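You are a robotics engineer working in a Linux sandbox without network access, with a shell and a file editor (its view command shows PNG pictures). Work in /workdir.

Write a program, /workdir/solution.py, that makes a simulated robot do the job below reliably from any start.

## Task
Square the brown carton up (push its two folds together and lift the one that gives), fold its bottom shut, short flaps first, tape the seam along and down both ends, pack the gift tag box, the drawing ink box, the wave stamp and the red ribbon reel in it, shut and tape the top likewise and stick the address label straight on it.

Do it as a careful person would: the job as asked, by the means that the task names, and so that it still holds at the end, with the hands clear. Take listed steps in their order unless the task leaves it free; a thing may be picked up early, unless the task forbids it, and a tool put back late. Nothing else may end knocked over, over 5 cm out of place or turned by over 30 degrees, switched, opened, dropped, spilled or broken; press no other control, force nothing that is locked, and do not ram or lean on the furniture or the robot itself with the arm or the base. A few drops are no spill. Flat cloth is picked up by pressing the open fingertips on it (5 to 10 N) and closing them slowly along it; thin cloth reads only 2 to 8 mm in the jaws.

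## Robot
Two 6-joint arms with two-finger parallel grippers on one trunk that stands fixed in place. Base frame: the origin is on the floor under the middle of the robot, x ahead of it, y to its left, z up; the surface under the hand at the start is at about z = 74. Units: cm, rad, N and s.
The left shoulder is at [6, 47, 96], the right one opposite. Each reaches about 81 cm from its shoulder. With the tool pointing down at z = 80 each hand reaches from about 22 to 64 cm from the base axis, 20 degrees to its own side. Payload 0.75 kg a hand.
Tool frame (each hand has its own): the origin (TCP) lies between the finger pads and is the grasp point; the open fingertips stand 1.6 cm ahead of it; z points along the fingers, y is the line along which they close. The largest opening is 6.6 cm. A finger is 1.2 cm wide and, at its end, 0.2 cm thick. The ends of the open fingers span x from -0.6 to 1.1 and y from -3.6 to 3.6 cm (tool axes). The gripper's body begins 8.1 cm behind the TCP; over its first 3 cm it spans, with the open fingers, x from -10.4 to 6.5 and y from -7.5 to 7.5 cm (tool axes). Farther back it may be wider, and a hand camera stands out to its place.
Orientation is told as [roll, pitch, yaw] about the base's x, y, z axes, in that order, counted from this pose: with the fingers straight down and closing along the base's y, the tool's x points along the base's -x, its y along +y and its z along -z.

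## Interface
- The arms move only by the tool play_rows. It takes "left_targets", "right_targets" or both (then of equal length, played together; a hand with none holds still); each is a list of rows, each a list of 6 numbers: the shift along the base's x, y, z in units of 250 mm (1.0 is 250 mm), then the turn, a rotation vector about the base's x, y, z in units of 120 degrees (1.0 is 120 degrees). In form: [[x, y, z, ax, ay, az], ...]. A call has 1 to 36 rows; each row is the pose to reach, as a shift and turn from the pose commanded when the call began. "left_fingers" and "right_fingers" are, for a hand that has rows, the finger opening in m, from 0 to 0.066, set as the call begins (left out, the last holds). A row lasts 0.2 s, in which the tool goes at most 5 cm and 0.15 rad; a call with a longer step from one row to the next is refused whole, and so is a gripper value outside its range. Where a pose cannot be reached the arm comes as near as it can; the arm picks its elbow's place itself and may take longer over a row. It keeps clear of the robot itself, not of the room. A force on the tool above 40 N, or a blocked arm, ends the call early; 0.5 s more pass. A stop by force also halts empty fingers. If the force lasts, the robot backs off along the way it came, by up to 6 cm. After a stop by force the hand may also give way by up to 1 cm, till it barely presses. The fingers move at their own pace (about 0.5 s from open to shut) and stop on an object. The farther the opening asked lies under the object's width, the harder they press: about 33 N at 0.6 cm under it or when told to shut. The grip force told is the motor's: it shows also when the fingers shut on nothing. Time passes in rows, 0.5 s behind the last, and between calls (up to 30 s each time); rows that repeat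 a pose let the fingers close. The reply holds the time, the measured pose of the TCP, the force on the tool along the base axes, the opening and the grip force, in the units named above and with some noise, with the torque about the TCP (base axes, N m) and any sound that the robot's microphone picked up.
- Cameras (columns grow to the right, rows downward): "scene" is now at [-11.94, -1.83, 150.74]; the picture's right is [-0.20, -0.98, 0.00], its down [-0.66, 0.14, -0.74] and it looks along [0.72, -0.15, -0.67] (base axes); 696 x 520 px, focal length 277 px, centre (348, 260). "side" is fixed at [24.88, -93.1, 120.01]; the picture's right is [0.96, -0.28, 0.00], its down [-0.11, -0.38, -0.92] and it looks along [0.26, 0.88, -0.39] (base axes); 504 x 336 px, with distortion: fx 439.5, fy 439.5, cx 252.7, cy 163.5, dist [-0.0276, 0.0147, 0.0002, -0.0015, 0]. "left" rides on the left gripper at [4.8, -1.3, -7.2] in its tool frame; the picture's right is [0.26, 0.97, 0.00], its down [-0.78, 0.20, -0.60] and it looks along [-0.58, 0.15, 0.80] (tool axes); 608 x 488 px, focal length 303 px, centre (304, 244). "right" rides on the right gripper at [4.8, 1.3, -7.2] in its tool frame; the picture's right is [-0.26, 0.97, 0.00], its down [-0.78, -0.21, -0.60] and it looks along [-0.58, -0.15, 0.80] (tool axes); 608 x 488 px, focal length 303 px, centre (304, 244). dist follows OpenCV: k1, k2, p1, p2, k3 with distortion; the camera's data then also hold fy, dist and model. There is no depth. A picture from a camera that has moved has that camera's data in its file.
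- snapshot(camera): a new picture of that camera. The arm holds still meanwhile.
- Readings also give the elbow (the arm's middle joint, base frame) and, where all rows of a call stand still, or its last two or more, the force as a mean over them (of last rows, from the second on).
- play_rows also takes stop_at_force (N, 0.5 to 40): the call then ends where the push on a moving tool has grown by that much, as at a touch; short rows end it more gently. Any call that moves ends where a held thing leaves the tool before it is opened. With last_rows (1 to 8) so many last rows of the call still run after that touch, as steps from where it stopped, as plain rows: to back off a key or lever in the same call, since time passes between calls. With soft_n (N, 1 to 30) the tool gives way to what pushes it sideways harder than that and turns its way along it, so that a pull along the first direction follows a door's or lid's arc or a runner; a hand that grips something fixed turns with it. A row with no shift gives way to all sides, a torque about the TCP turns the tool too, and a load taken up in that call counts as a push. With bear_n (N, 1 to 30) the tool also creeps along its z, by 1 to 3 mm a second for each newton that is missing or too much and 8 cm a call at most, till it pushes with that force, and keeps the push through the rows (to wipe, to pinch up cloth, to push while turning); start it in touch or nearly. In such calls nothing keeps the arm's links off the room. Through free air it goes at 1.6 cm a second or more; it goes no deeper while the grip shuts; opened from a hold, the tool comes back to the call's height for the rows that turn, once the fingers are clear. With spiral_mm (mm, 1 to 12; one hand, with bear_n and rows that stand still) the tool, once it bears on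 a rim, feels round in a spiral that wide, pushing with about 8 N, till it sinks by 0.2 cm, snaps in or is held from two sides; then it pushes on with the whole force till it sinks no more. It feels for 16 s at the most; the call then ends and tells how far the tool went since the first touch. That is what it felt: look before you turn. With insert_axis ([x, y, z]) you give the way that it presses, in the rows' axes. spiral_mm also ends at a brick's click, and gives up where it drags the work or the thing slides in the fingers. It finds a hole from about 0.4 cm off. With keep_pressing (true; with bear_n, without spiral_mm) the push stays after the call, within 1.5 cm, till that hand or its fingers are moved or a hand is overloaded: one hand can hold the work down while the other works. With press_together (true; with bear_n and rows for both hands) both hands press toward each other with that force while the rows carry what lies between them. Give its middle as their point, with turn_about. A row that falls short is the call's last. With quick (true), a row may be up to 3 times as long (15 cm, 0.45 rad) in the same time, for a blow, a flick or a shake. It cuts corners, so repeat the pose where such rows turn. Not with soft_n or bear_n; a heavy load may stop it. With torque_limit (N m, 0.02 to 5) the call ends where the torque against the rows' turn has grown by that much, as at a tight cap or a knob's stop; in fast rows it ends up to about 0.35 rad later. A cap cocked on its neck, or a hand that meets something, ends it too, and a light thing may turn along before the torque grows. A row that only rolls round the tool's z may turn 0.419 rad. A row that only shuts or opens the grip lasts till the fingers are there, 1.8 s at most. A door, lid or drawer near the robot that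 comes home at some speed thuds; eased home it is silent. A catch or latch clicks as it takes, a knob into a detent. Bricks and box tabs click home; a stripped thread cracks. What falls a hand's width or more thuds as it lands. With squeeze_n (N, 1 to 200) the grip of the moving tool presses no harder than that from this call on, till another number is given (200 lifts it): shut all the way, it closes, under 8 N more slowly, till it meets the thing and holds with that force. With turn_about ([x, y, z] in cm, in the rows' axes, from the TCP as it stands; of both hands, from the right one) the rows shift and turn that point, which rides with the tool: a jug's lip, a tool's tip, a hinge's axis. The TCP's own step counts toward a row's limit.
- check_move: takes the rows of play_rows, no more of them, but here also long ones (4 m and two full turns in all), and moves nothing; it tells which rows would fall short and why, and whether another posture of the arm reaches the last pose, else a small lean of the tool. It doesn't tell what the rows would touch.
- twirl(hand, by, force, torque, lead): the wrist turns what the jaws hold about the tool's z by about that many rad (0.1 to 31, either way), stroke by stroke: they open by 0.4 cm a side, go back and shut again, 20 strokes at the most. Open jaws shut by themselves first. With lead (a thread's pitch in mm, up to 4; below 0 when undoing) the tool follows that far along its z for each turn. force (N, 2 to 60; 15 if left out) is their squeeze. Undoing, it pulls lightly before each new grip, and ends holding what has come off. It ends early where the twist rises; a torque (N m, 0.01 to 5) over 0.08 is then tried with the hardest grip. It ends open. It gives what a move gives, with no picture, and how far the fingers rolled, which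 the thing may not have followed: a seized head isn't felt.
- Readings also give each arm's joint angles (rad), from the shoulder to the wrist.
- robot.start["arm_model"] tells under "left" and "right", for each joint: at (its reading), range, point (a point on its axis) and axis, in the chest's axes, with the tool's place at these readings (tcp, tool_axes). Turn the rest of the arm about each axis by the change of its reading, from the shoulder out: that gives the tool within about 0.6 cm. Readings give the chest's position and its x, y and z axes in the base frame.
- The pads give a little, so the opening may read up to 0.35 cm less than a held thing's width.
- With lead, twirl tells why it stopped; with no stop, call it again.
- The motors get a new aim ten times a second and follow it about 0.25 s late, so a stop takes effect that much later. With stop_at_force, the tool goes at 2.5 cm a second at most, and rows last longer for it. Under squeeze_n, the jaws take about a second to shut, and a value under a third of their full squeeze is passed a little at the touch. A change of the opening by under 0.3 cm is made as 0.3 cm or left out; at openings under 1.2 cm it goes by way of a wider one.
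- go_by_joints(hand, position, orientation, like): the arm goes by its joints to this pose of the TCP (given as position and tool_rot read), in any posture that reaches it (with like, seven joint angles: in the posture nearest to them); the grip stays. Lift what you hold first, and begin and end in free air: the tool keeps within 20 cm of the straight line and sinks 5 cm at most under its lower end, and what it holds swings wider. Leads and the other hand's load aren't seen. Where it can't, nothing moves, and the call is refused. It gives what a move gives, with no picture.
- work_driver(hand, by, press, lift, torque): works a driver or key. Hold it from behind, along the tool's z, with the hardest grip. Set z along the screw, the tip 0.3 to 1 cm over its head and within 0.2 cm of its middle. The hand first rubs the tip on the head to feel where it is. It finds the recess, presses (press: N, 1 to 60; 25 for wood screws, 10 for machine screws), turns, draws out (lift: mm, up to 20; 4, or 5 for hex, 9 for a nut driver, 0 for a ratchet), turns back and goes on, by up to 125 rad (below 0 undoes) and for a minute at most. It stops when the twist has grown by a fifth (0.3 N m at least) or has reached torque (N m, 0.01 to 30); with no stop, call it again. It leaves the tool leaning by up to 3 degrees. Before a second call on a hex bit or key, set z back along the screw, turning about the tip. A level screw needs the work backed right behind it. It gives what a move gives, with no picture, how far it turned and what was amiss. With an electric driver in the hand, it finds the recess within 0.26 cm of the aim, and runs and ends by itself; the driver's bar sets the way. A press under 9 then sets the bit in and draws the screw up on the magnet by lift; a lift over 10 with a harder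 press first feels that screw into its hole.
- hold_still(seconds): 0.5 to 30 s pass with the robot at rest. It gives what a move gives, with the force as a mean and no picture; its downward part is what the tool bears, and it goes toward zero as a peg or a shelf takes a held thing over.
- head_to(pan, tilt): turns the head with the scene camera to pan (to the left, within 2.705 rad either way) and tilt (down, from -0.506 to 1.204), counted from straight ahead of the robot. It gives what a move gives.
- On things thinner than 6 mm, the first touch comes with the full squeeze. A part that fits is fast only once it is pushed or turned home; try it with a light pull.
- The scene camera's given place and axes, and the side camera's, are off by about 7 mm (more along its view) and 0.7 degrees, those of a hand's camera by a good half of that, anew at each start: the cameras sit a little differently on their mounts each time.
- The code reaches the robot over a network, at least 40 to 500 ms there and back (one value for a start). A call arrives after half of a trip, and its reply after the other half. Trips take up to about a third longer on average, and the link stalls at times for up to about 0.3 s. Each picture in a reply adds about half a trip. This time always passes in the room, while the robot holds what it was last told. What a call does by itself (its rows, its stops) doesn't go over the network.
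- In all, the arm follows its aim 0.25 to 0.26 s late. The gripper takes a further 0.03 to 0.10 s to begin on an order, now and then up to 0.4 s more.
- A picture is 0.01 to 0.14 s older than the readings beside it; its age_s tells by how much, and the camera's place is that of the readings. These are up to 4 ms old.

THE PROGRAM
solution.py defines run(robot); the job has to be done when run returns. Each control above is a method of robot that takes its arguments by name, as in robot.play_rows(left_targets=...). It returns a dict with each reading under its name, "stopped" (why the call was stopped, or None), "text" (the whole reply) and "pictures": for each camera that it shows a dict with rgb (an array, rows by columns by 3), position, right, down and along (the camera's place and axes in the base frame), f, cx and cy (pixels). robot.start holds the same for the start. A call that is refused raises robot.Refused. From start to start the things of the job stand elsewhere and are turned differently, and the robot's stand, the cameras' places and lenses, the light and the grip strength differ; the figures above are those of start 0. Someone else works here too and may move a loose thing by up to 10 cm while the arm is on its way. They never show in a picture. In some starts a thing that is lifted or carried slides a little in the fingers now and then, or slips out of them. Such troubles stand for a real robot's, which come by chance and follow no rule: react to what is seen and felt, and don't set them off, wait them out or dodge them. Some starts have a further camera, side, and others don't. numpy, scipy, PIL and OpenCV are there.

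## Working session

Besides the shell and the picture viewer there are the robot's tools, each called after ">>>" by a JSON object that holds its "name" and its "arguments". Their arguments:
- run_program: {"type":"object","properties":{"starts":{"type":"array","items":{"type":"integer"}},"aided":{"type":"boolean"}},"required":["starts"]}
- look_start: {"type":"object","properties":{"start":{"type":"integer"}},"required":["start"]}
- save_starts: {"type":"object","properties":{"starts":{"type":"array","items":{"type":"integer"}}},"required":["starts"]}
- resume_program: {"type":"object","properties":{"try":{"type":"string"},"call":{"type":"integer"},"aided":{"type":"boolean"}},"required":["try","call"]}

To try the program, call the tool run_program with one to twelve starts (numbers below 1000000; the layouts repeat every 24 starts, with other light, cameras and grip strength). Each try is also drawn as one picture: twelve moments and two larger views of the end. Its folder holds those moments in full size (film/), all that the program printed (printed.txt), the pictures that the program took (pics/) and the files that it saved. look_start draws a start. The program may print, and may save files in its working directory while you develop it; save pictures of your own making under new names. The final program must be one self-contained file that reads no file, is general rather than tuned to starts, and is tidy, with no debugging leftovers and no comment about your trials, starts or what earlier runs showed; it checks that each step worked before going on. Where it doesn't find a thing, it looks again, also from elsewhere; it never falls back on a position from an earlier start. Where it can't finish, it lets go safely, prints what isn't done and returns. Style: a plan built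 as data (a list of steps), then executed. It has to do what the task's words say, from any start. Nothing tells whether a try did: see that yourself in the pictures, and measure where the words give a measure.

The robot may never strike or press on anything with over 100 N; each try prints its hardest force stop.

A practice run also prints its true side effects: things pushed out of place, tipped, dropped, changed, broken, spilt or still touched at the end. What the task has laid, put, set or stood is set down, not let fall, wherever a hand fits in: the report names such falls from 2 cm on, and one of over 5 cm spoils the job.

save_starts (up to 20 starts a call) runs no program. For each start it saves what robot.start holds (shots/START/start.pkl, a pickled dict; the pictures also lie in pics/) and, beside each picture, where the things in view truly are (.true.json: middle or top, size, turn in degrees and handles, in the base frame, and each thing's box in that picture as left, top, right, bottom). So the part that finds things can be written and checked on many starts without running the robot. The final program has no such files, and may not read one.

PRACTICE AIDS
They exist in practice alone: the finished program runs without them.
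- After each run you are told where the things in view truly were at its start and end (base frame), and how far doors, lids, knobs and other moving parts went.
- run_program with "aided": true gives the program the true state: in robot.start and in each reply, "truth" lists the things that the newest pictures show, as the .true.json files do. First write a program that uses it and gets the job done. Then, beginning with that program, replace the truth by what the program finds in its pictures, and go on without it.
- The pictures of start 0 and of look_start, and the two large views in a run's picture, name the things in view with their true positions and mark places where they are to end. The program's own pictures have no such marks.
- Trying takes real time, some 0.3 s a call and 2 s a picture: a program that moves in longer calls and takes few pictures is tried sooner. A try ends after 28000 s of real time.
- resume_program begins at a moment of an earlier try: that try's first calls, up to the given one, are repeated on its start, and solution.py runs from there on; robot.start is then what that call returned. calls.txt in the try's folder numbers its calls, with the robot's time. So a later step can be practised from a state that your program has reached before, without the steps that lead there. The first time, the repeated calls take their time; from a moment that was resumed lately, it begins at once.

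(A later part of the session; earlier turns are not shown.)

```bash
cd /workdir && cat src/c_vision.py
```

```text
# ---------------------------------------------------------------- pictures

# Hues as (log red/green, log blue/green), counted from the hue of the table top.
HUES = {'card': (0.26, -0.30), 'cream': (0.12, -0.17), 'tape': (0.48, -0.85), 'yellow': (0.24, -1.15),
        'teal': (-0.70, 0.06), 'blue': (-0.48, 0.46), 'navy': (-0.20, 0.52), 'red': (1.10, 0.05)}


def ramp(values, low, high):
    return np.clip((values - low) / (high - low), 0, 1)


def sample(image, pixels):
    pixels = pixels.astype(np.float32)
    return cv2.remap(image, pixels[..., 0], pixels[..., 1], cv2.INTER_LINEAR, borderMode=cv2.BORDER_CONSTANT)


class Picture:
    """One picture, its camera's place, and how much each pixel looks like each paint."""

    def __init__(self, raw, known_table=None):
        self.eye = vec(*raw['position'])
        self.axes = Rotation.from_matrix(np.column_stack([raw['right'], raw['down'], raw['along']])).as_matrix()
        self.focal, self.centre = raw['f'], vec(raw['cx'], raw['cy'])
        self.rgb = cv2.GaussianBlur(np.asarray(raw['rgb'], np.float32), (0, 0), 0.6)
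        logs = np.log(self.rgb + 8)
        hue = np.dstack([logs[..., 0] - logs[..., 1], logs[..., 2] - logs[..., 1]])
        self.table = self._table_colour(hue) or known_table or (-0.055, -0.04, 160.0)
        self.hue = hue - np.float32(self.table[:2])
        self.light = self.rgb.max(2) / self.table[2]
        pale = np.linalg.norm(self.hue - np.float32([0.05, 0]), axis=2) < 0.17
        self.clear = 1 - ((self.light < 0.5) & pale | (self.light < 0.14)).astype(np.float32)
        self.paints = {}

    def _table_colour(self, hue):
        rows, cols = np.mgrid[0:hue.shape[0]:3, 0:hue.shape[1]:3].reshape(2, -1)
        x, y, _ = self.onto(np.column_stack([cols, rows]), TABLE).T
        hues, green = hue[rows, cols], self.rgb[rows, cols, 1]
        keep = (abs(x - 51) < 17) & (abs(y + 40) < 56) & (green > 70) & (abs(hues - [-0.06, -0.045]).max(1) < 0.11)
        if keep.sum() < 300:
            return None
        hues, green = hues[keep], green[keep]
        middle = np.median(hues, 0)
        for radius in (0.05, 0.035, 0.03):
            near = np.linalg.norm(hues - middle, axis=1) < max(radius, np.linalg.norm(hues - middle, axis=1).min() + 0.01)
            middle = np.median(hues[near], 0)
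        return float(middle[0]), float(middle[1]), float(np.percentile(green[near], 80))

    def hidden_only_by(self, parts):
        """Take dark places outside these convex parts for shadows, not for the robot."""
        self.clear = np.maximum(self.clear, 1 - stencil([self.project(part) for part in parts], self.clear.shape))

    def project(self, points):
        local = (points - self.eye) @ self.axes
        return local[..., :2] / np.maximum(local[..., 2:], 0.5) * self.focal + self.centre

    def onto(self, pixels, z):
        """Where the rays through these pixels meet a level plane."""
        rays = np.column_stack([(pixels - self.centre) / self.focal, np.ones(len(pixels))]) @ self.axes.T
        return self.eye + rays * ((z - self.eye[2]) / np.minimum(rays[:, 2:], -1e-3))

    def paint(self, names):
        """From 0 to 1 for each pixel: does it bear one of these paints?"""
        if names == 'robot':
            return ramp(self.light, 0.5, 0.27)
        if names not in self.paints:
            self.paints[names] = (np.max([self._likeness(name) for name in names.split()], 0) * self.clear).astype(np.float32)
        return self.paints[names]

    def _likeness(self, name):
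        red, blue = self.hue[..., 0], self.hue[..., 1]
        if name == 'white':
            bright = np.maximum(ramp(self.light, 1.12, 1.3), ramp(red, 0.025, 0.06) * ramp(self.light, 0.55, 0.75))
            return bright * (abs(red - 0.06) < 0.16) * (abs(blue - 0.02) < 0.1)
        if name == 'table':
            return ramp(np.hypot(red, blue), 0.07, 0.035) * (self.light < 1.25)
        size = math.hypot(*HUES[name])
        a, b = vec(*HUES[name]) / size
        along, across = (red * a + blue * b) / size, abs(red * b - blue * a)
        likeness = ramp(along, 0.15, 0.85) * ramp(across - 0.22 * along * size, 0.09, 0.04)
        if name == 'tape':
            likeness *= ramp(along, 0.55, 0.7)
        if name == 'cream':
            likeness *= ramp(self.light, 0.95, 1.15) * ramp(along, 1.9, 1.5)
        return likeness

    def top_view(self, image, middle, reach, z, cell):
        """A square of a level plane as seen from above; rows run along x and columns along y."""
        steps = np.arange(-round(reach / cell), round(reach / cell) + 1) * cell
        x, y = np.meshgrid(middle[0] + steps, middle[1] + steps, indexing='ij')
        return sample(image, self.project(np.dstack([x, y, np.full_like(x, z)])))


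# A shape is a function from a vector of parameters to a list of (paints, corners of a convex part).
# The first of a part's paints is the one that tells it from other things.  A part without paints only hides others.

def stencil(outlines, size):
    mask = np.zeros(size, np.uint8)
    for outline in outlines:
        hull = cv2.convexHull(np.clip(outline * 16, -1e6, 1e6).astype(np.int32))
        cv2.fillConvexPoly(mask, hull, 1, shift=4)
    return mask


def search(picture, shape, guess, reach, turns):
    """Slide a shape's outline over the table for each turn; its parameters begin with x, y and yaw."""
    guess = np.array(guess, float)
    corners = np.vstack([part for _, part in shape(guess)])
    z = corners[:, 2].mean()
    radius = np.linalg.norm(picture.onto(picture.project(corners), z)[:, :2] - guess[:2], axis=1).max() * 1.15 + 2
    cell = float(np.clip(radius / 30, 0.25, 0.6))
    half = round(min(radius, 45) / cell)
    views = {}
    best = (-9.0, guess)
    for turn in turns:
        trial = guess + np.eye(len(guess))[2] * turn
        parts, score, area = shape(trial), 0, 0
        for names in {names for names, _ in parts}:
            if names not in views:
                views[names] = [picture.top_view(image, guess, half * cell + reach, z, cell)
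                                for image in (picture.paint(names), picture.paint(names.split()[0]), picture.clear)]
            like, key, clear = views[names]
            flat = [(picture.onto(picture.project(p), z)[:, :2] - guess[:2])[:, ::-1] / cell + half for n, p in parts if n == names]
            inside = stencil(flat, (2 * half + 1,) * 2).astype(np.float32)
            around = cv2.dilate(inside, np.ones((9, 9))) - inside
            score = score + cv2.matchTemplate(0.6 * like + 1.4 * key - 0.5 * clear - 0.2, inside, cv2.TM_CCORR)
            score = score - 0.6 * cv2.matchTemplate(like, around, cv2.TM_CCORR)
            area += inside.sum()
        row, col = np.unravel_index(score.argmax(), score.shape)
        if score[row, col] / max(area, 1) > best[0]:
            trial[:2] += (vec(row, col) - (score.shape[0] - 1) / 2) * cell
            best = (score[row, col] / max(area, 1), trial)
    return best[1]


def outline_samples(picture, parts):
    """Points on the outline of each paint: two corner numbers, the share between them, the outward normal."""
    pixels = [picture.project(part) for _, part in parts]
    hulls = [cv2.convexHull(p.astype(np.float32), returnPoints=False)[:, 0] for p in pixels]
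    sides = []
    for p, hull in zip(pixels, hulls):
        along = np.roll(p[hull], -1, 0) - p[hull]
        length = np.linalg.norm(along, axis=1) + 1e-9
        sides.append((length, along[:, ::-1] * [1, -1] / length[:, None]))
    spacing = max(1.2, sum(length.clip(0, 900).sum() for length, _ in sides) / (250 * len(parts) ** 0.5))
    samples, first = {}, 0
    for k, ((names, _), p, hull, (length, normals)) in enumerate(zip(parts, pixels, hulls, sides)):
        counts = np.round(length.clip(0, 900) / spacing).astype(int)
        side = np.repeat(np.arange(len(hull)), counts)
        share = (np.arange(len(side)) - np.repeat(np.cumsum(counts) - counts, counts) + 0.5) / counts[side]
        a, b = hull[side], np.roll(hull, -1)[side]
        beyond = p[a] + (p[b] - p[a]) * share[:, None] + normals[side] * 0.7
        free = np.full(len(side), bool(names))
        for j, (other, _) in enumerate(parts):
            if j != k and other in (names, ''):
                free &= (np.einsum('sij,ij->si', beyond[:, None] - pixels[j][hulls[j]], sides[j][1]) > 0).any(1)
        samples.setdefault(names, []).append(np.column_stack([a + first, b + first, share, normals[side]])[free])
        first += len(p)
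    return {names: np.vstack(rows) for names, rows in samples.items()}


def on_outline(pixels, rows):
    a, b = pixels[rows[:, 0].astype(int)], pixels[rows[:, 1].astype(int)]
    return a + (b - a) * rows[:, 2:3]


def best_shift(picture, parts, names, reach):
    """The level shift at which the parts' outline parts a paint from the rest best, and the contrast there."""
    corners = np.vstack([part for _, part in parts])
    rows = outline_samples(picture, parts)[names]
    if len(rows) < 8:
        return NONE, 0.0
    steps = np.arange(-reach, reach + 0.01, 0.15)
    shifts = np.array([(x, y, 0) for x in steps for y in steps])
    points = on_outline(picture.project(corners), rows) + (picture.project(corners[0] + shifts) - picture.project(corners[0]))[:, None]
    inside, outside, farther = (sample(picture.paint(names), points + rows[:, 3:] * by).mean(1) for by in (-1.3, 1.3, 4))
    contrast = inside - 0.6 * outside - 0.4 * farther
    best = (contrast - 0.1 * (shifts ** 2).sum(1) / reach ** 2).argmax()
    return shifts[best], float(contrast[best])


def edge_offsets(picture, names, points, normals, width, on_dark):
    """How far along each normal the paint ends (nan where it does not), and whether that place is in plain view."""
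    steps = np.arange(-width - 2, width + 2.01, 0.5)
    line = points[:, None] + normals[:, None] * steps[:, None]
    like, rgb, clear = (sample(image, line) for image in (picture.paint(names), picture.rgb, picture.clear))
    drop = like[:, :-8] - like[:, 8:]
    slope = np.linalg.norm(rgb[:, 3:-5] - rgb[:, 5:-3], axis=2)
    strength = slope * ramp(drop, 0.25, 0.7) * np.exp(-0.4 * (steps[4:-4] / width) ** 2)
    rows = np.arange(len(points))
    peak = strength[:, 1:-1].argmax(1) + 1
    before, top, after = (strength[rows, peak + k] for k in (-1, 0, 1))
    offset = steps[4:-4][peak] + 0.5 * np.clip((before - after) / np.minimum(2 * (before - 2 * top + after), -1e-6), -0.5, 0.5)
    found = (top > 2) & (drop[rows, peak] > 0.35)
    middle = len(steps) // 2
    shown = (clear[:, middle - 4] > 0.5) | (names == 'robot')
    if not on_dark:
        found &= clear[rows, peak + 8] > 0.5
        shown &= clear[:, middle + 4] > 0.5
    return np.where(found, offset, np.nan), shown


@dataclass
class Fit:
    values: np.ndarray
    edges: float
    fill: float
    shown: float

    @property
    def good(self):
        return self.edges > 0.5 and self.fill > 0.4 and self.shown > 0.3


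def refine(picture, shape, guess, spread, slack=1.5, on_dark=False):
    """Move a shape's outline onto the picture's edges.  spread: how far each parameter may be from the guess."""
    guess, spread = np.array(guess, float), np.array(spread, float)
    free = spread > 0

    def corners(step):
        values = guess.copy()
        values[free] += step * spread[free]
        return values, picture.project(np.vstack([part for _, part in shape(values)]))

    step, hits, shown = np.zeros(free.sum()), 0, np.zeros(1, bool)
    scale = picture.focal / norm(shape(guess)[0][1].mean(0) - picture.eye)
    fine = max(1.0, 0.12 * scale)
    for share in (1, 1, 0.6, 0.4, 0.25, 0.15):
        width = round(max(2 * fine, slack * scale * share))
        values, pixels = corners(step)
        found, shown = [], []
        for names, rows in outline_samples(picture, shape(values)).items():
            if len(rows):
                offset, plain = edge_offsets(picture, names, on_outline(pixels, rows), rows[:, 3:], width, on_dark)
                found.append(np.column_stack([rows, offset])[np.isfinite(offset)])
                shown += list(plain)
        if sum(map(len, found)) < 8:
            return Fit(values, 0.0, 0.0, 0.0)
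        rows = np.vstack(found)
        base = on_outline(pixels, rows)
        slopes = np.column_stack([((on_outline(corners(step + 1e-3 * one)[1], rows) - base) * rows[:, 3:5]).sum(1) * 1e3
                                  for one in np.eye(len(step))])
        change = np.zeros_like(step)
        for _ in range(6):
            miss = rows[:, 5] - slopes @ change
            weight = 1 / (1 + (miss / max(0.6 * fine, width * 0.35)) ** 2) ** 2 / (2 * fine) ** 2
            change = np.linalg.solve(slopes.T * weight @ slopes + np.eye(len(step)), slopes.T * weight @ rows[:, 5] - step)
        step = step + change
        hits = (abs(rows[:, 5] - slopes @ change) < 1.2 * fine).sum()
    values = corners(step)[0]
    parts, like, area = shape(values), 0.0, 1e-6
    for names in {names for names, _ in parts if names}:
        inside = stencil([picture.project(p) for n, p in parts if n == names], picture.clear.shape)
        like += (picture.paint(names) * inside).sum()
        area += (np.maximum(picture.clear, names == 'robot') * inside).sum()
    return Fit(values, min(1.0, hits / max(sum(shown), 8)), float(like / area), float(np.mean(shown)))


def locate(picture, shape, guess, reach, turns, spread, on_dark=False):
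    """Search for a shape within reach of a guess, then fit it."""
    rough = search(picture, shape, guess, reach, turns)
    if norm(rough[:2] - guess[:2]) > 3:
        rough = search(picture, shape, rough, 3, np.array(turns) - (rough[2] - guess[2]))
    return refine(picture, shape, rough, spread, on_dark=on_dark)
```

```bash
cd /workdir && cat src/d_things.py
```

```text
# ---------------------------------------------------------------- the things of the job

LENGTH, WIDTH, BOARD, FLAP = 20.0, 14.0, 0.35, 7.05
LONG_HINGE, SHORT_HINGE = 5.07, 4.68
LABEL_HEIGHT = 81.5


@dataclass(frozen=True)
class Goods:
    name: str
    size: tuple
    paints: str
    period: int
    depth: float


GIFT = Goods('gift tag box', (9.0, 5.2, 3.0), 'teal white', 180, 1.9)
INK = Goods('drawing ink box', (4.2, 4.2, 5.5), 'yellow navy', 90, 2.4)
STAMP = Goods('wave stamp', (6.4, 4.0, 2.7), 'cream card', 180, 1.7)
REEL = Goods('red ribbon reel', (5.2, 5.2, 2.4), 'red white', 15, 1.6)
GOODS = (GIFT, INK, STAMP, REEL)


def placed(points, values, z=0.0):
    return points @ yawed(values[2]).T + vec(values[0], values[1], z)


def goods_shape(goods):
    """Parameters: x, y, yaw, height of the foot."""
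    a, b, c = goods.size
    body = drum(0, 0, a / 2, (0, c)) if goods is REEL else cuboid((-a / 2, a / 2), (-b / 2, b / 2), (0, c))
    return lambda values: [(goods.paints, placed(body, values, values[3]))]


def label_shape(values):
    """Parameters: x, y, heading of the long side, height."""
    return [('white', placed(cuboid((-5.7, 5.7), (-3.8, 3.8), (0,)), values, values[3]))]


GUN_PARTS = [('blue', cuboid((-6.55, 6.55), (-1.05, 1.05), (-1.4, 1.4))), ('tape blue', drum(12.45, 2.7, 5.3, (-2.5, 2.5))),
             ('blue navy', drum(12.45, 2.7, 3.6, (2.5,)))]
GUN_MIDDLE = TABLE + 2.9


def gun_shape(values):
    """The tape gun on its side.  Parameters: x, y, heading and height of the handle."""
    return [(names, placed(part, values, values[3])) for names, part in GUN_PARTS]


FINGER_END = cuboid((-0.3, 0.85), (0, 0.2), (TIP,))
FINGERTIP = [('robot', np.vstack([FINGER_END, cuboid((-0.65, 1.55), (0, 1.26), (-1.5,))]))]
FINGER = [('robot', np.vstack([FINGER_END, cuboid((-2.1, 1.95), (0.85, 2.4), (-3.6,))])),
          ('', np.vstack([cuboid((-2.2, 2.1), (0.5, 2.5), (-3.5,)), cuboid((-2.2, 2.4), (0, 3.2), (-7,))]))]
HAND_BODY = [cuboid((-2.4, 2.4), (-8, 8), (-7, -10)), cuboid((3, 7), (-3.2, 3.2), (-6.5, -10.5)),
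             cuboid((-10.4, 3), (-3, 3), (-9.5, -WRIST))]


def hand_shape(axes, width, from_afar):
    """The fingers as the scene camera or the hand's own camera sees them.  Parameters: the TCP."""
    parts = [(names, (part + vec(0, width / 2, 0)) * (1, side, 1)) for names, part in (FINGER if from_afar else FINGERTIP) for side in (1, -1)]
    parts += [('', part) for part in HAND_BODY if from_afar]
    return lambda values: [(names, values + part @ axes.T) for names, part in parts]


def panel(a, b, across, outward):
    return np.array([p + q + r for p in (a, b) for q in (NONE, across) for r in (NONE, outward * BOARD)])


def tube_shape(values):
    """The carton on its side.  Parameters: x, y of the lower wall, heading of the flaps, angle of the side walls, height."""
    lean = vec(0, -cosd(values[3]), sind(values[3])) * WIDTH + UP * 0.1
    left, right = vec(0, LENGTH / 2, BOARD), vec(0, -LENGTH / 2, BOARD)
    outward = np.cross(lean, vec(1, 0, 0)) / WIDTH
    walls = [(left, right, -UP, LONG_HINGE), (left + lean, right + lean, UP, LONG_HINGE),
             (left, left + lean, outward, SHORT_HINGE), (right, right + lean, -outward, SHORT_HINGE)]
    return [('card', placed(panel(a - vec(hinge + FLAP, 0, 0), b - vec(hinge + FLAP, 0, 0), vec(2 * (hinge + FLAP), 0, 0), n), values, values[4]))
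            for a, b, n, hinge in walls]


def box_shape(middle_height):
    """The standing carton.  Parameters: x, y, heading of its length, skew, then how far the upper flaps
    are folded in: left and right long flap, front and back short flap."""
    def shape(values):
        along, across = vec(1, 0, 0), vec(sind(values[3]), cosd(values[3]), 0)
        sides = [(across * sign * WIDTH / 2, along * LENGTH, vec(0, sign, 0), LONG_HINGE) for sign in (1, -1)]
        sides += [(along * sign * LENGTH / 2, across * WIDTH, np.cross(across, UP) * sign, SHORT_HINGE) for sign in (1, -1)]
        parts = []
        for (middle, span, outward, hinge), fold in zip(sides, values[4:8]):
            a, b = middle - span / 2 + UP * hinge, middle + span / 2 + UP * hinge
            parts.append(panel(a, b, UP * (TABLE - middle_height - hinge), outward))
            parts.append(panel(a, b, (UP * cosd(fold) - outward * sind(fold)) * FLAP, outward * cosd(fold) + UP * sind(fold)))
        return [('card', placed(part, values, middle_height)) for part in parts]
    return shape
```

```bash
cd /workdir && cat src/e_job.py src/f_handling.py
```

```text
# ---------------------------------------------------------------- looking

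HEAD = dict(pan=-0.3, tilt=0.9)
PARK = {'left': (vec(31, 27, 103), aim(-30, 15)), 'right': (vec(34, -52, 103), aim(0, 15))}
LOW_FLOOR = 83.0
SIGHTING_SPOT = vec(43, -15, 85)


class Job(Motion):
    """The robot with all that it has found out so far."""

    def __init__(self, robot):
        super().__init__(robot)
        self.table_colours = {}
        self.mounts = dict.fromkeys(HANDS, NONE)
        self.scene_turn, self.scene_shift = np.eye(3), NONE
        self.edge = None
        self.places = {}
        self.label = self.gun = self.gun_home = self.gun_hold = self.tube = self.box = None
        self.held = dict.fromkeys(HANDS)
        self.floor = LOW_FLOOR
        self.scene_eye = None

    def look(self, camera='scene'):
        reply = self.robot.snapshot(camera=camera)
        picture = Picture(reply['pictures'][camera], self.table_colours.get(camera))
        self.table_colours[camera] = picture.table
        if camera == 'scene':
            picture.axes, picture.eye = self.scene_turn @ picture.axes, picture.eye + self.scene_shift
            self.scene_eye = picture.eye
        else:
            arm = self.arms[camera]
            picture.eye = picture.eye + arm.offset - arm.pose[1] @ self.mounts[camera]
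            finger = np.vstack([cuboid((-0.7, 1.2), (-0.4, 0.6), (2.0,)), cuboid((-2.5, 2.6), (-1.2, 4.5), (-5,))]) + vec(0, arm.width / 2, 0)
            picture.hidden_only_by([arm.pose[0] + (finger * (1, side, 1)) @ arm.pose[1].T for side in (1, -1)])
        return picture

    def park(self, *hands):
        hands = [hand for hand in hands or HANDS if gap(self.arms[hand].goal, PARK[hand])[0] > 1.5]
        if hands:
            self.travel({hand: PARK[hand] for hand in hands}, self.floor)

    def fingers_in(self, picture, hand, reach=0.0):
        """How far from their readings a picture shows the fingers; None if it does not show them well."""
        arm = self.arms[hand]
        shape, start = hand_shape(arm.pose[1], arm.width, reach > 0), arm.pose[0]
        if reach:
            shift, contrast = best_shift(picture, shape(start), 'robot', reach)
            if contrast < 0.5:
                return None
            start = start + shift
        fit = refine(picture, shape, start, (0.7, 0.7, 0) if reach else (0.4, 0.4, 0.4), slack=0.7)
        log('   fingers', hand, fit.values - arm.pose[0], round(contrast * 100) if reach else '', round(fit.edges * 100), round(fit.fill * 100))
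        return fit.values - arm.pose[0] if fit.edges > 0.55 and fit.fill > 0.35 else None

    def align(self, *hands):
        """Bring hands to where they are meant to be by where the scene camera sees their fingers."""
        self.settle(*hands)
        picture, goals = self.look(), {}
        for hand in hands:
            offset = self.fingers_in(picture, hand, reach=3)
            log('align', hand, offset)
            if offset is not None and norm(offset) < 3.5:
                goals[hand] = self.arms[hand].goal
                self.arms[hand].seen_off_here(offset)
        if goals:
            self.move(goals, speed=5)
            self.settle(*goals)


def sight_cameras(job):
    """Match all cameras to the fingers that they see."""
    job.robot.head_to(**HEAD)
    for arm in job.arms.values():
        job.by_joints(arm, shifted(arm.pose, UP), arm.joints)
    for rise in (0, 7, 12):
        job.travel({'left': tip_at(SIGHTING_SPOT + vec(0, 9, rise), aim(-75, 50)), 'right': tip_at(SIGHTING_SPOT + vec(0, -9, rise), aim(75, 50))},
                   LOW_FLOOR, dict.fromkeys(HANDS, WIDEST))
        job.stay(HANDS, 2)
        picture = job.look()
        offsets = [job.fingers_in(picture, hand, reach=5) for hand in HANDS]
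        if all(offset is not None for offset in offsets) and norm(offsets[0] - offsets[1]) < 2:
            break
    else:
        raise Trouble('the scene camera does not show the fingers')
    common, ray = np.mean(offsets, 0), (job.left.pose[0] + job.right.pose[0]) / 2 - picture.eye
    job.scene_turn = exp_rot(np.cross(unit(ray + common), unit(ray))) @ job.scene_turn
    for hand, offset in zip(HANDS, offsets):
        job.arms[hand].seen_off(offset - common)
    job.park()
    for hand in HANDS:
        offset = job.fingers_in(job.look(hand), hand)
        if offset is not None:
            job.mounts[hand] = job.mounts[hand] + offset @ job.arms[hand].pose[1]
    log('offsets', *offsets, 'mounts', *job.mounts.values())


def front_edge(picture):
    """The x at which the table top begins."""
    xs, ys = np.meshgrid(np.arange(20, 46, 0.25), np.arange(-60, 15, 1.0), indexing='ij')
    top = sample(picture.paint('table'), picture.project(np.dstack([xs, ys, np.full_like(xs, TABLE)]))) > 0.5
    begins = np.array([top[i:i + 8].all(0) & ~top[i - 1] for i in range(4, len(top) - 8)])
    votes = np.convolve(begins.sum(1), np.ones(5), 'same')
    if votes.max() < 8:
        raise Trouble("the table's edge is not to be seen")
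    return float(xs[4 + votes.argmax(), 0])


def find_goods(picture, goods, guess, reach):
    fit = locate(picture, goods_shape(goods), guess, reach, range(0, goods.period, 15), (2, 2, 15 * (goods is not REEL), 0))
    if picture.eye[2] < 115:
        fit = refine(picture, goods_shape(goods), fit.values, (1, 1, 8 * (goods is not REEL), 0.4), slack=0.7)
    return fit.values if fit.good else None


def find_gun(picture, guess, reach):
    fit = locate(picture, gun_shape, np.append(guess, GUN_MIDDLE), reach, range(-45, 46, 5), (2, 2, 6, 0))
    if picture.eye[2] < 115:
        fit = refine(picture, gun_shape, fit.values, (1, 1, 4, 0.5), slack=0.8)
    return fit.values[:3] if fit.good else None


def find_label(picture, guess, reach):
    fit = locate(picture, label_shape, guess, reach, range(-45, 46, 5), (2, 2, 8, 0), on_dark=True)
    return fit.values if fit.good and fit.edges > 0.7 else None


def find_flat_carton(picture):
    fit = locate(picture, tube_shape, vec(48, -14, 0, 2, TABLE), 18, range(-50, 51, 5), (2, 2, 6, 0, 0))
    return fit.values if fit.good else None


def gauge_distance(job):
    """Correct how far off the scene camera is by how large the flat carton looks."""
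    picture = job.look()
    flat = find_flat_carton(picture)
    if flat is not None:
        fit = refine(picture, tube_shape, flat, (2, 2, 5, 0, 3))
        ray = picture.eye - SIGHTING_SPOT
        job.scene_shift = job.scene_shift + ray / ray[2] * np.clip(TABLE - fit.values[4], -3, 3) * fit.good
        log('distance', job.scene_shift, fit.edges)


def views(job):
    """Pictures of the table from one place after the other."""
    job.park()
    yield job.look()
    for hand, x, y in (('left', 42, 10), ('right', 44, -50), ('right', 52, -20), ('left', 50, 20), ('right', 42, -78)):
        heading = heading_of(vec(x, y, 0) - job.arms[hand].shoulder)
        job.travel({hand: (vec(x, y, 102), aim(heading, 10))}, job.floor, {hand: WIDEST})
        yield job.look(hand)
        yield job.look()
        job.park()


def survey(job):
    gauge_distance(job)
    for picture in views(job):
        job.edge = job.edge or front_edge(picture)
        if job.tube is None:
            job.tube = find_flat_carton(picture)
        if job.gun is None:
            job.gun = find_gun(picture, vec(44, -52, 5), 16)
        if job.label is None:
            job.label = find_label(picture, vec(61, 9, 0, LABEL_HEIGHT), 12)
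        for goods in GOODS:
            if job.places.get(goods) is None:
                job.places[goods] = find_goods(picture, goods, vec(48, 0, 0, TABLE), 28)
        if all(found is not None for found in (job.tube, job.gun, job.label, *job.places.values())):
            return
    raise Trouble('not all things are to be seen')


# ---------------------------------------------------------------- taking and setting down

GUN_GRIP = (vec(4.5, 0, -0.5), aim(0, 42, 180))
GUN_HULL = np.vstack([cuboid((-6.5, 24.7), (-4.4, 1), (-2.9, 2.9)), drum(12.6, 2.5, 5.3, (-2.9, 2.9), 8)])
GUN_WEIGHT = 4.4


def hand_points(width):
    fingers = [(x, side * y, TIP - d) for d in np.arange(0, 8.2, 1.35) for side in (1, -1)
               for x in (-0.35 - 0.15 * d, 0.85 + 0.25 * d) for y in (width / 2, width / 2 + 0.2 + 0.4 * d)]
    return np.vstack([fingers, cuboid((-2.2, 2.2), np.linspace(-8, 8, 7), (-7,)), cuboid((4, 6.5), (-3, 0, 3), (-7, -9))])


def obstacles(job, but=None):
    """Upright blocks around what stands on the table: (x, y, yaw), half length, half width, top."""
    blocks = [(place[:3], *(vec(*goods.size[:2]) / 2 * (0.9 if goods is REEL else 1)), place[3] + goods.size[2])
              for goods, place in job.places.items() if goods is not but and place is not None]
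    blocks.append((job.label[:3] + level(job.label[2]) * 2.2, 7.5, 6.2, LABEL_HEIGHT + 0.5))
    if job.gun is not None:
        blocks.append((job.gun + level(job.gun[2]) * 9 + level(job.gun[2] + 90) * 1.7, 15.7, 6.2, TABLE + 5.8))
    if job.tube is not None:
        blocks.append((job.tube[:3] + level(job.tube[2] - 90) * 7, 12.3, 17.2, TABLE + 1))
    return blocks


def clearance(points, blocks):
    least = 9.0
    for (x, y, yaw), half_length, half_width, top in blocks:
        local = (points - vec(x, y, top)) @ yawed(yaw)
        beyond = np.column_stack([abs(local[:, :2]) - (half_length, half_width), local[:, 2]])
        least = min(least, (np.linalg.norm(beyond.clip(0), axis=1) + beyond.max(1).clip(None, 0)).min())
    return least


def grasp_pose(goods, place, heading, tilt, beyond=0.0):
    """beyond: how far beyond the thing's middle the fingertips take it."""
    ahead = beyond + goods.depth / 2 * math.tan(math.radians(tilt))
    return tip_at(at_height(place, place[3] + goods.size[2] - goods.depth) + level(heading) * ahead, aim(heading, tilt))


def opening_for(goods):
    return min(WIDEST, goods.size[1] + 1.9)


def merit(job, hand, goods, place, heading, tilt):
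    """How well a hand can come down around a thing; below 0 if it cannot."""
    pose = grasp_pose(goods, place, heading, tilt)
    room, joints = job.arms[hand].posture_for([shifted(pose, UP * 7), pose])
    if room < 0.04:
        return -9.0
    clear = clearance(pose[0] + hand_points(opening_for(goods)) @ pose[1].T, obstacles(job, goods))
    return min(clear - 0.2, 1.0) + min(room, 0.3) * (clear > 0.2) * (joints[4] > 0) - abs(tilt - 20) * 0.004


def best_grasp(job, hand, goods, place, tilts=(20, 8, 30, 42)):
    """(merit, heading, tilt) of the best way to take a thing."""
    outward = heading_of(place[:3] - job.arms[hand].shoulder)
    headings = [wrap(place[2] + turn) for turn in range(0, 360, goods.period) if abs(wrap(place[2] + turn - outward)) < 125]
    return max((merit(job, hand, goods, place, heading, tilt) - abs(wrap(heading - outward)) * 0.001, heading, tilt)
               for heading in headings for tilt in tilts)


def search_goods(job, goods):
    """Look for a thing that is not where it was."""
    job.places[goods] = None
    for picture in views(job):
        for y in (0, -40, -80):
            job.places[goods] = find_goods(picture, goods, vec(48, y, 0, TABLE), 24)
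            if job.places[goods] is not None:
                return
    raise Trouble(f'the {goods.name} is not to be seen')


def close_in(job, hand, goods, heading, tilt, beyond):
    """Bring the open fingers around a thing by the hand's camera; returns the heading, or None if the thing is elsewhere."""
    planned = job.places[goods]
    for reach in (13, 3):
        place = find_goods(job.look(hand), goods, job.places[goods], reach)
        if place is None: log('lost', goods.name, reach)
        if place is None and reach > 3:
            search_goods(job, goods)
            return None
        if place is None:
            break
        job.places[goods] = np.append(place[:3], TABLE)
        turn = 0 if goods is REEL else wrap(place[2] - heading, goods.period)
        log(goods.name, hand, round(heading), tilt, 'moved', place[:2] - planned[:2], round(turn), 'z', place[3] - 74)
        if norm(place[:2] - planned[:2]) > 4 or abs(turn) > 20:
            return None
        heading, place[3] = heading + turn, TABLE + np.clip(place[3] - TABLE, -0.4, 0.6)
        pose = grasp_pose(goods, place, heading, tilt, beyond)
        job.move({hand: shifted(pose, UP * (goods.depth + 1.3))}, speed=8)
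        job.settle(hand, within=0.15)
    return heading if job.descend(hand, pose) else None


def pick(job, hand, goods, tilts=(20, 8, 30, 42), beyond=0.0):
    """Take a thing from the table; False if this hand cannot get at it."""
    arm = job.arms[hand]
    if job.places[goods] is None:
        search_goods(job, goods)
    for _ in range(5):
        worth, heading, tilt = best_grasp(job, hand, goods, job.places[goods], tilts)
        if worth < -1:
            return False
        pose = grasp_pose(goods, job.places[goods], heading, tilt, beyond)
        job.travel({hand: [shifted(pose, UP * 9 - level(heading) * (6 - tilt / 10)), pose]}, job.floor, {hand: opening_for(goods)})
        heading = close_in(job, hand, goods, heading, tilt, beyond)
        if heading is None:
            continue
        job.grip(hand, 0, 6, squeeze_n=16)
        log('   width', arm.width)
        if abs(arm.width - goods.size[1] + 0.15) > 0.5:
            raise Trouble(f'the {goods.name} is not rightly in the fingers ({arm.width} cm)')
        corners = goods_shape(goods)(vec(*job.places[goods][:2], heading, TABLE))[0][1]
        arm.load = (corners - arm.pose[0]) @ arm.pose[1]
        job.held[hand], job.places[goods] = (goods, tilt, beyond), None
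        job.shift(hand, UP * 2.5, speed=6)
        return True
    raise Trouble(f'the {goods.name} does not stay where it is seen')


def check_hold(job, hand):
    if job.arms[hand].width < job.held[hand][0].size[1] - 1:
        raise Slipped(f'the {job.held[hand][0].name} has slipped')


def put(job, hand, place):
    """Set what a hand holds down on the table."""
    goods, tilt, beyond = job.held[hand]
    pose = grasp_pose(goods, place, place[2], tilt, beyond)
    job.travel({hand: [shifted(pose, UP * 2), pose]}, job.floor - 2)
    check_hold(job, hand)
    job.settle(hand, within=0.4)
    job.move({hand: shifted(pose, -UP * 0.15)}, speed=4, hold=1)
    job.arms[hand].load, job.held[hand], job.places[goods] = None, None, place
    job.grip(hand, opening_for(goods), 3)
    job.shift(hand, UP * (goods.depth + 2), speed=8)


def room_for(job, goods, place):
    body = placed(cuboid(*(np.linspace(-size / 2, size / 2, 4) for size in goods.size[:2]), (-2,)), place, TABLE)
    return min(clearance(body, obstacles(job, goods)), body[:, 0].min() - job.edge)


def slide(job, ways, force):
    """Press with shut fingertips at the first pose of each way and drag what is under them along it."""
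    job.travel({hand: [shifted(way[0], UP * 2)] + way for hand, way in ways.items()}, job.floor, dict.fromkeys(ways, 0))
    job.press({hand: way[0] for hand, way in ways.items()}, force)
    job.move({hand: way[1:] for hand, way in ways.items()}, speed=6, hold=2)
    job.move({hand: shifted(way[-1], UP * 2.5) for hand, way in ways.items()}, speed=8, push=dict.fromkeys(ways, NONE))


def rake(job, goods):
    """Slide a thing that no hand can take to where one can."""
    place, options = job.places[goods], []
    top = at_height(place, place[3] + goods.size[2] + 0.5)
    for by in (level(heading) * distance for distance in (6, 10, 15) for heading in range(90, 271, 30)):
        target = place + np.append(by, 0)
        on_table = target[1] <= max(place[1], job.label[1] + 2)
        if not on_table or room_for(job, goods, target) < 0.5 or room_for(job, goods, (place + target) / 2) < -0.5:
            continue
        worth = max(best_grasp(job, hand, goods, target)[0] for hand in HANDS)
        for hand, tilt, turn in itertools.product(HANDS, (28, 38, 48), (0, -25, 25)):
            axes = aim(heading_of(top - job.arms[hand].shoulder) + turn, tilt)
            way = [tip_at(top + by * share, axes) for share in (0, 0.5, 1)]
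            clear = min(clearance(tcp + hand_points(0) @ axes.T, obstacles(job, goods)) for tcp, _ in way)
            if clear > 0.3 and job.arms[hand].posture_for([shifted(way[0], UP * 6)] + way)[0] > 0.04:
                options.append((worth + min(clear, 1.5) * 0.3 - norm(by) * 0.01 - tilt * 0.003, hand, way, target))
    if not options:
        raise Trouble(f'no hand can get at the {goods.name}')
    _, hand, way, target = max(options, key=lambda option: option[0])
    log('rake', goods.name, hand, place, target)
    job.park(OTHER[hand])
    slide(job, {hand: way}, 6)
    job.places[goods] = target


def free_place(job, hand, spots):
    """Of these spots, the first one with room for what a hand holds and where the right hand can take it again."""
    goods, tilt, _ = job.held[hand]
    options = []
    for rank, (x, y) in enumerate(spots):
        outward = heading_of(vec(x, y, 0) - job.arms[hand].shoulder)
        for turn in (0, -35, 35):
            place = vec(x, y, outward + turn, TABLE)
            worth = min(room_for(job, goods, place) - 0.5, merit(job, hand, goods, place, place[2], tilt))
            if worth > 0 and hand == 'left':
                worth = min(worth, best_grasp(job, 'right', goods, place, (20, 30))[0])
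            if worth > 0.9:
                return place
            options.append((worth, -rank, turn, place))
    worth, _, _, place = max(options, key=lambda option: option[:3])
    if worth < -0.5:
        raise Trouble(f'there is no room for the {goods.name}')
    return place


def is_aside(job, goods):
    return job.places[goods] is not None and job.places[goods][1] < -66


def shelf_spots(job):
    return [(job.edge + x, y) for x, y in ((7, -90), (19, -89), (7, -78), (19, -77), (8, -100), (28, -78))]


def move_aside(job, hands):
    """Carry the goods out of the carton's way to the right; what only the left hand reaches it brings to the middle."""
    for _ in range(16):
        for goods in GOODS:
            if job.places[goods] is None:
                search_goods(job, goods)
        waiting = [goods for goods in GOODS if not is_aside(job, goods)]
        if not waiting:
            return
        options = [(best_grasp(job, hand, goods, job.places[goods])[0], hand, goods) for hand in hands for goods in waiting]
        worth, hand, goods = max(options, key=lambda o: o[0] + 2 * (o[1] == 'right' and o[0] > 0.3))
        if worth < 0.3:
            if 'left' not in hands:
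                return
            rake(job, goods)
            continue
        job.park(OTHER[hand])
        if pick(job, hand, goods):
            middle = [(job.edge + x, y) for y in (1, 4, -2) for x in (8, 12, 5, 16, 20)]
            put(job, hand, free_place(job, hand, middle if hand == 'left' else shelf_spots(job)))
    raise Trouble('the goods are still in the way')


def gun_grip(place):
    return at_height(place, GUN_MIDDLE) + yawed(place[2]) @ GUN_GRIP[0], yawed(place[2]) @ GUN_GRIP[1]


def take_gun(job):
    arm = job.right
    for _ in range(4):
        planned = job.gun
        pose = gun_grip(planned)
        job.travel({'right': [shifted(pose, UP * 8), pose]}, job.floor, {'right': 5.5})
        job.gun = find_gun(job.look('right'), planned, 12)
        t = SPY.fresh.get('blue tape gun')
        log('gun', planned, job.gun, t and (t['handles'], t['yaw']))
        if job.gun is None:
            job.gun = next((found for picture in views(job) if (found := find_gun(picture, planned, 16)) is not None), planned)
        elif norm(job.gun[:2] - planned[:2]) < 3.5:
            break
    else:
        raise Trouble('the tape gun is not to be found')
    pose = gun_grip(job.gun)
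    job.move({'right': shifted(pose, UP * 3.5)}, speed=10)
    job.settle('right')
    job.move({'right': pose}, speed=6, hold=1)
    job.grip('right', 0, 5, squeeze_n=200)
    if not 1.6 < arm.width < 3.0:
        raise Trouble(f'the tape gun is not rightly in the fingers ({arm.width} cm)')
    if job.gun_home is None:
        job.gun_home = job.gun
    arm.load, job.gun, job.gun_hold = (GUN_HULL - GUN_GRIP[0]) @ GUN_GRIP[1], None, (vec(4.7, 0, 0), aim(0, 46, 180))
    job.shift('right', UP * 4, speed=6, push={'right': UP * GUN_WEIGHT})


def lay_gun(job, place):
    pose = gun_grip(place)
    job.travel({'right': [shifted(pose, UP * 5), pose]}, job.floor - 2, push={'right': UP * GUN_WEIGHT})
    job.move({'right': shifted(pose, UP * 0.6)}, speed=4, push={'right': NONE}, hold=1)
    job.right.load, job.gun = None, place
    job.grip('right', 5.5)
    job.shift('right', UP * 6 - level(place[2]) * 2, speed=8)


def park_gun(job):
    if job.right.load is None:
        take_gun(job)
    lay_gun(job, vec(job.edge + 12, -63, 0))


def return_gun(job):
    if job.right.load is None:
        take_gun(job)
    lay_gun(job, job.gun_home)
```

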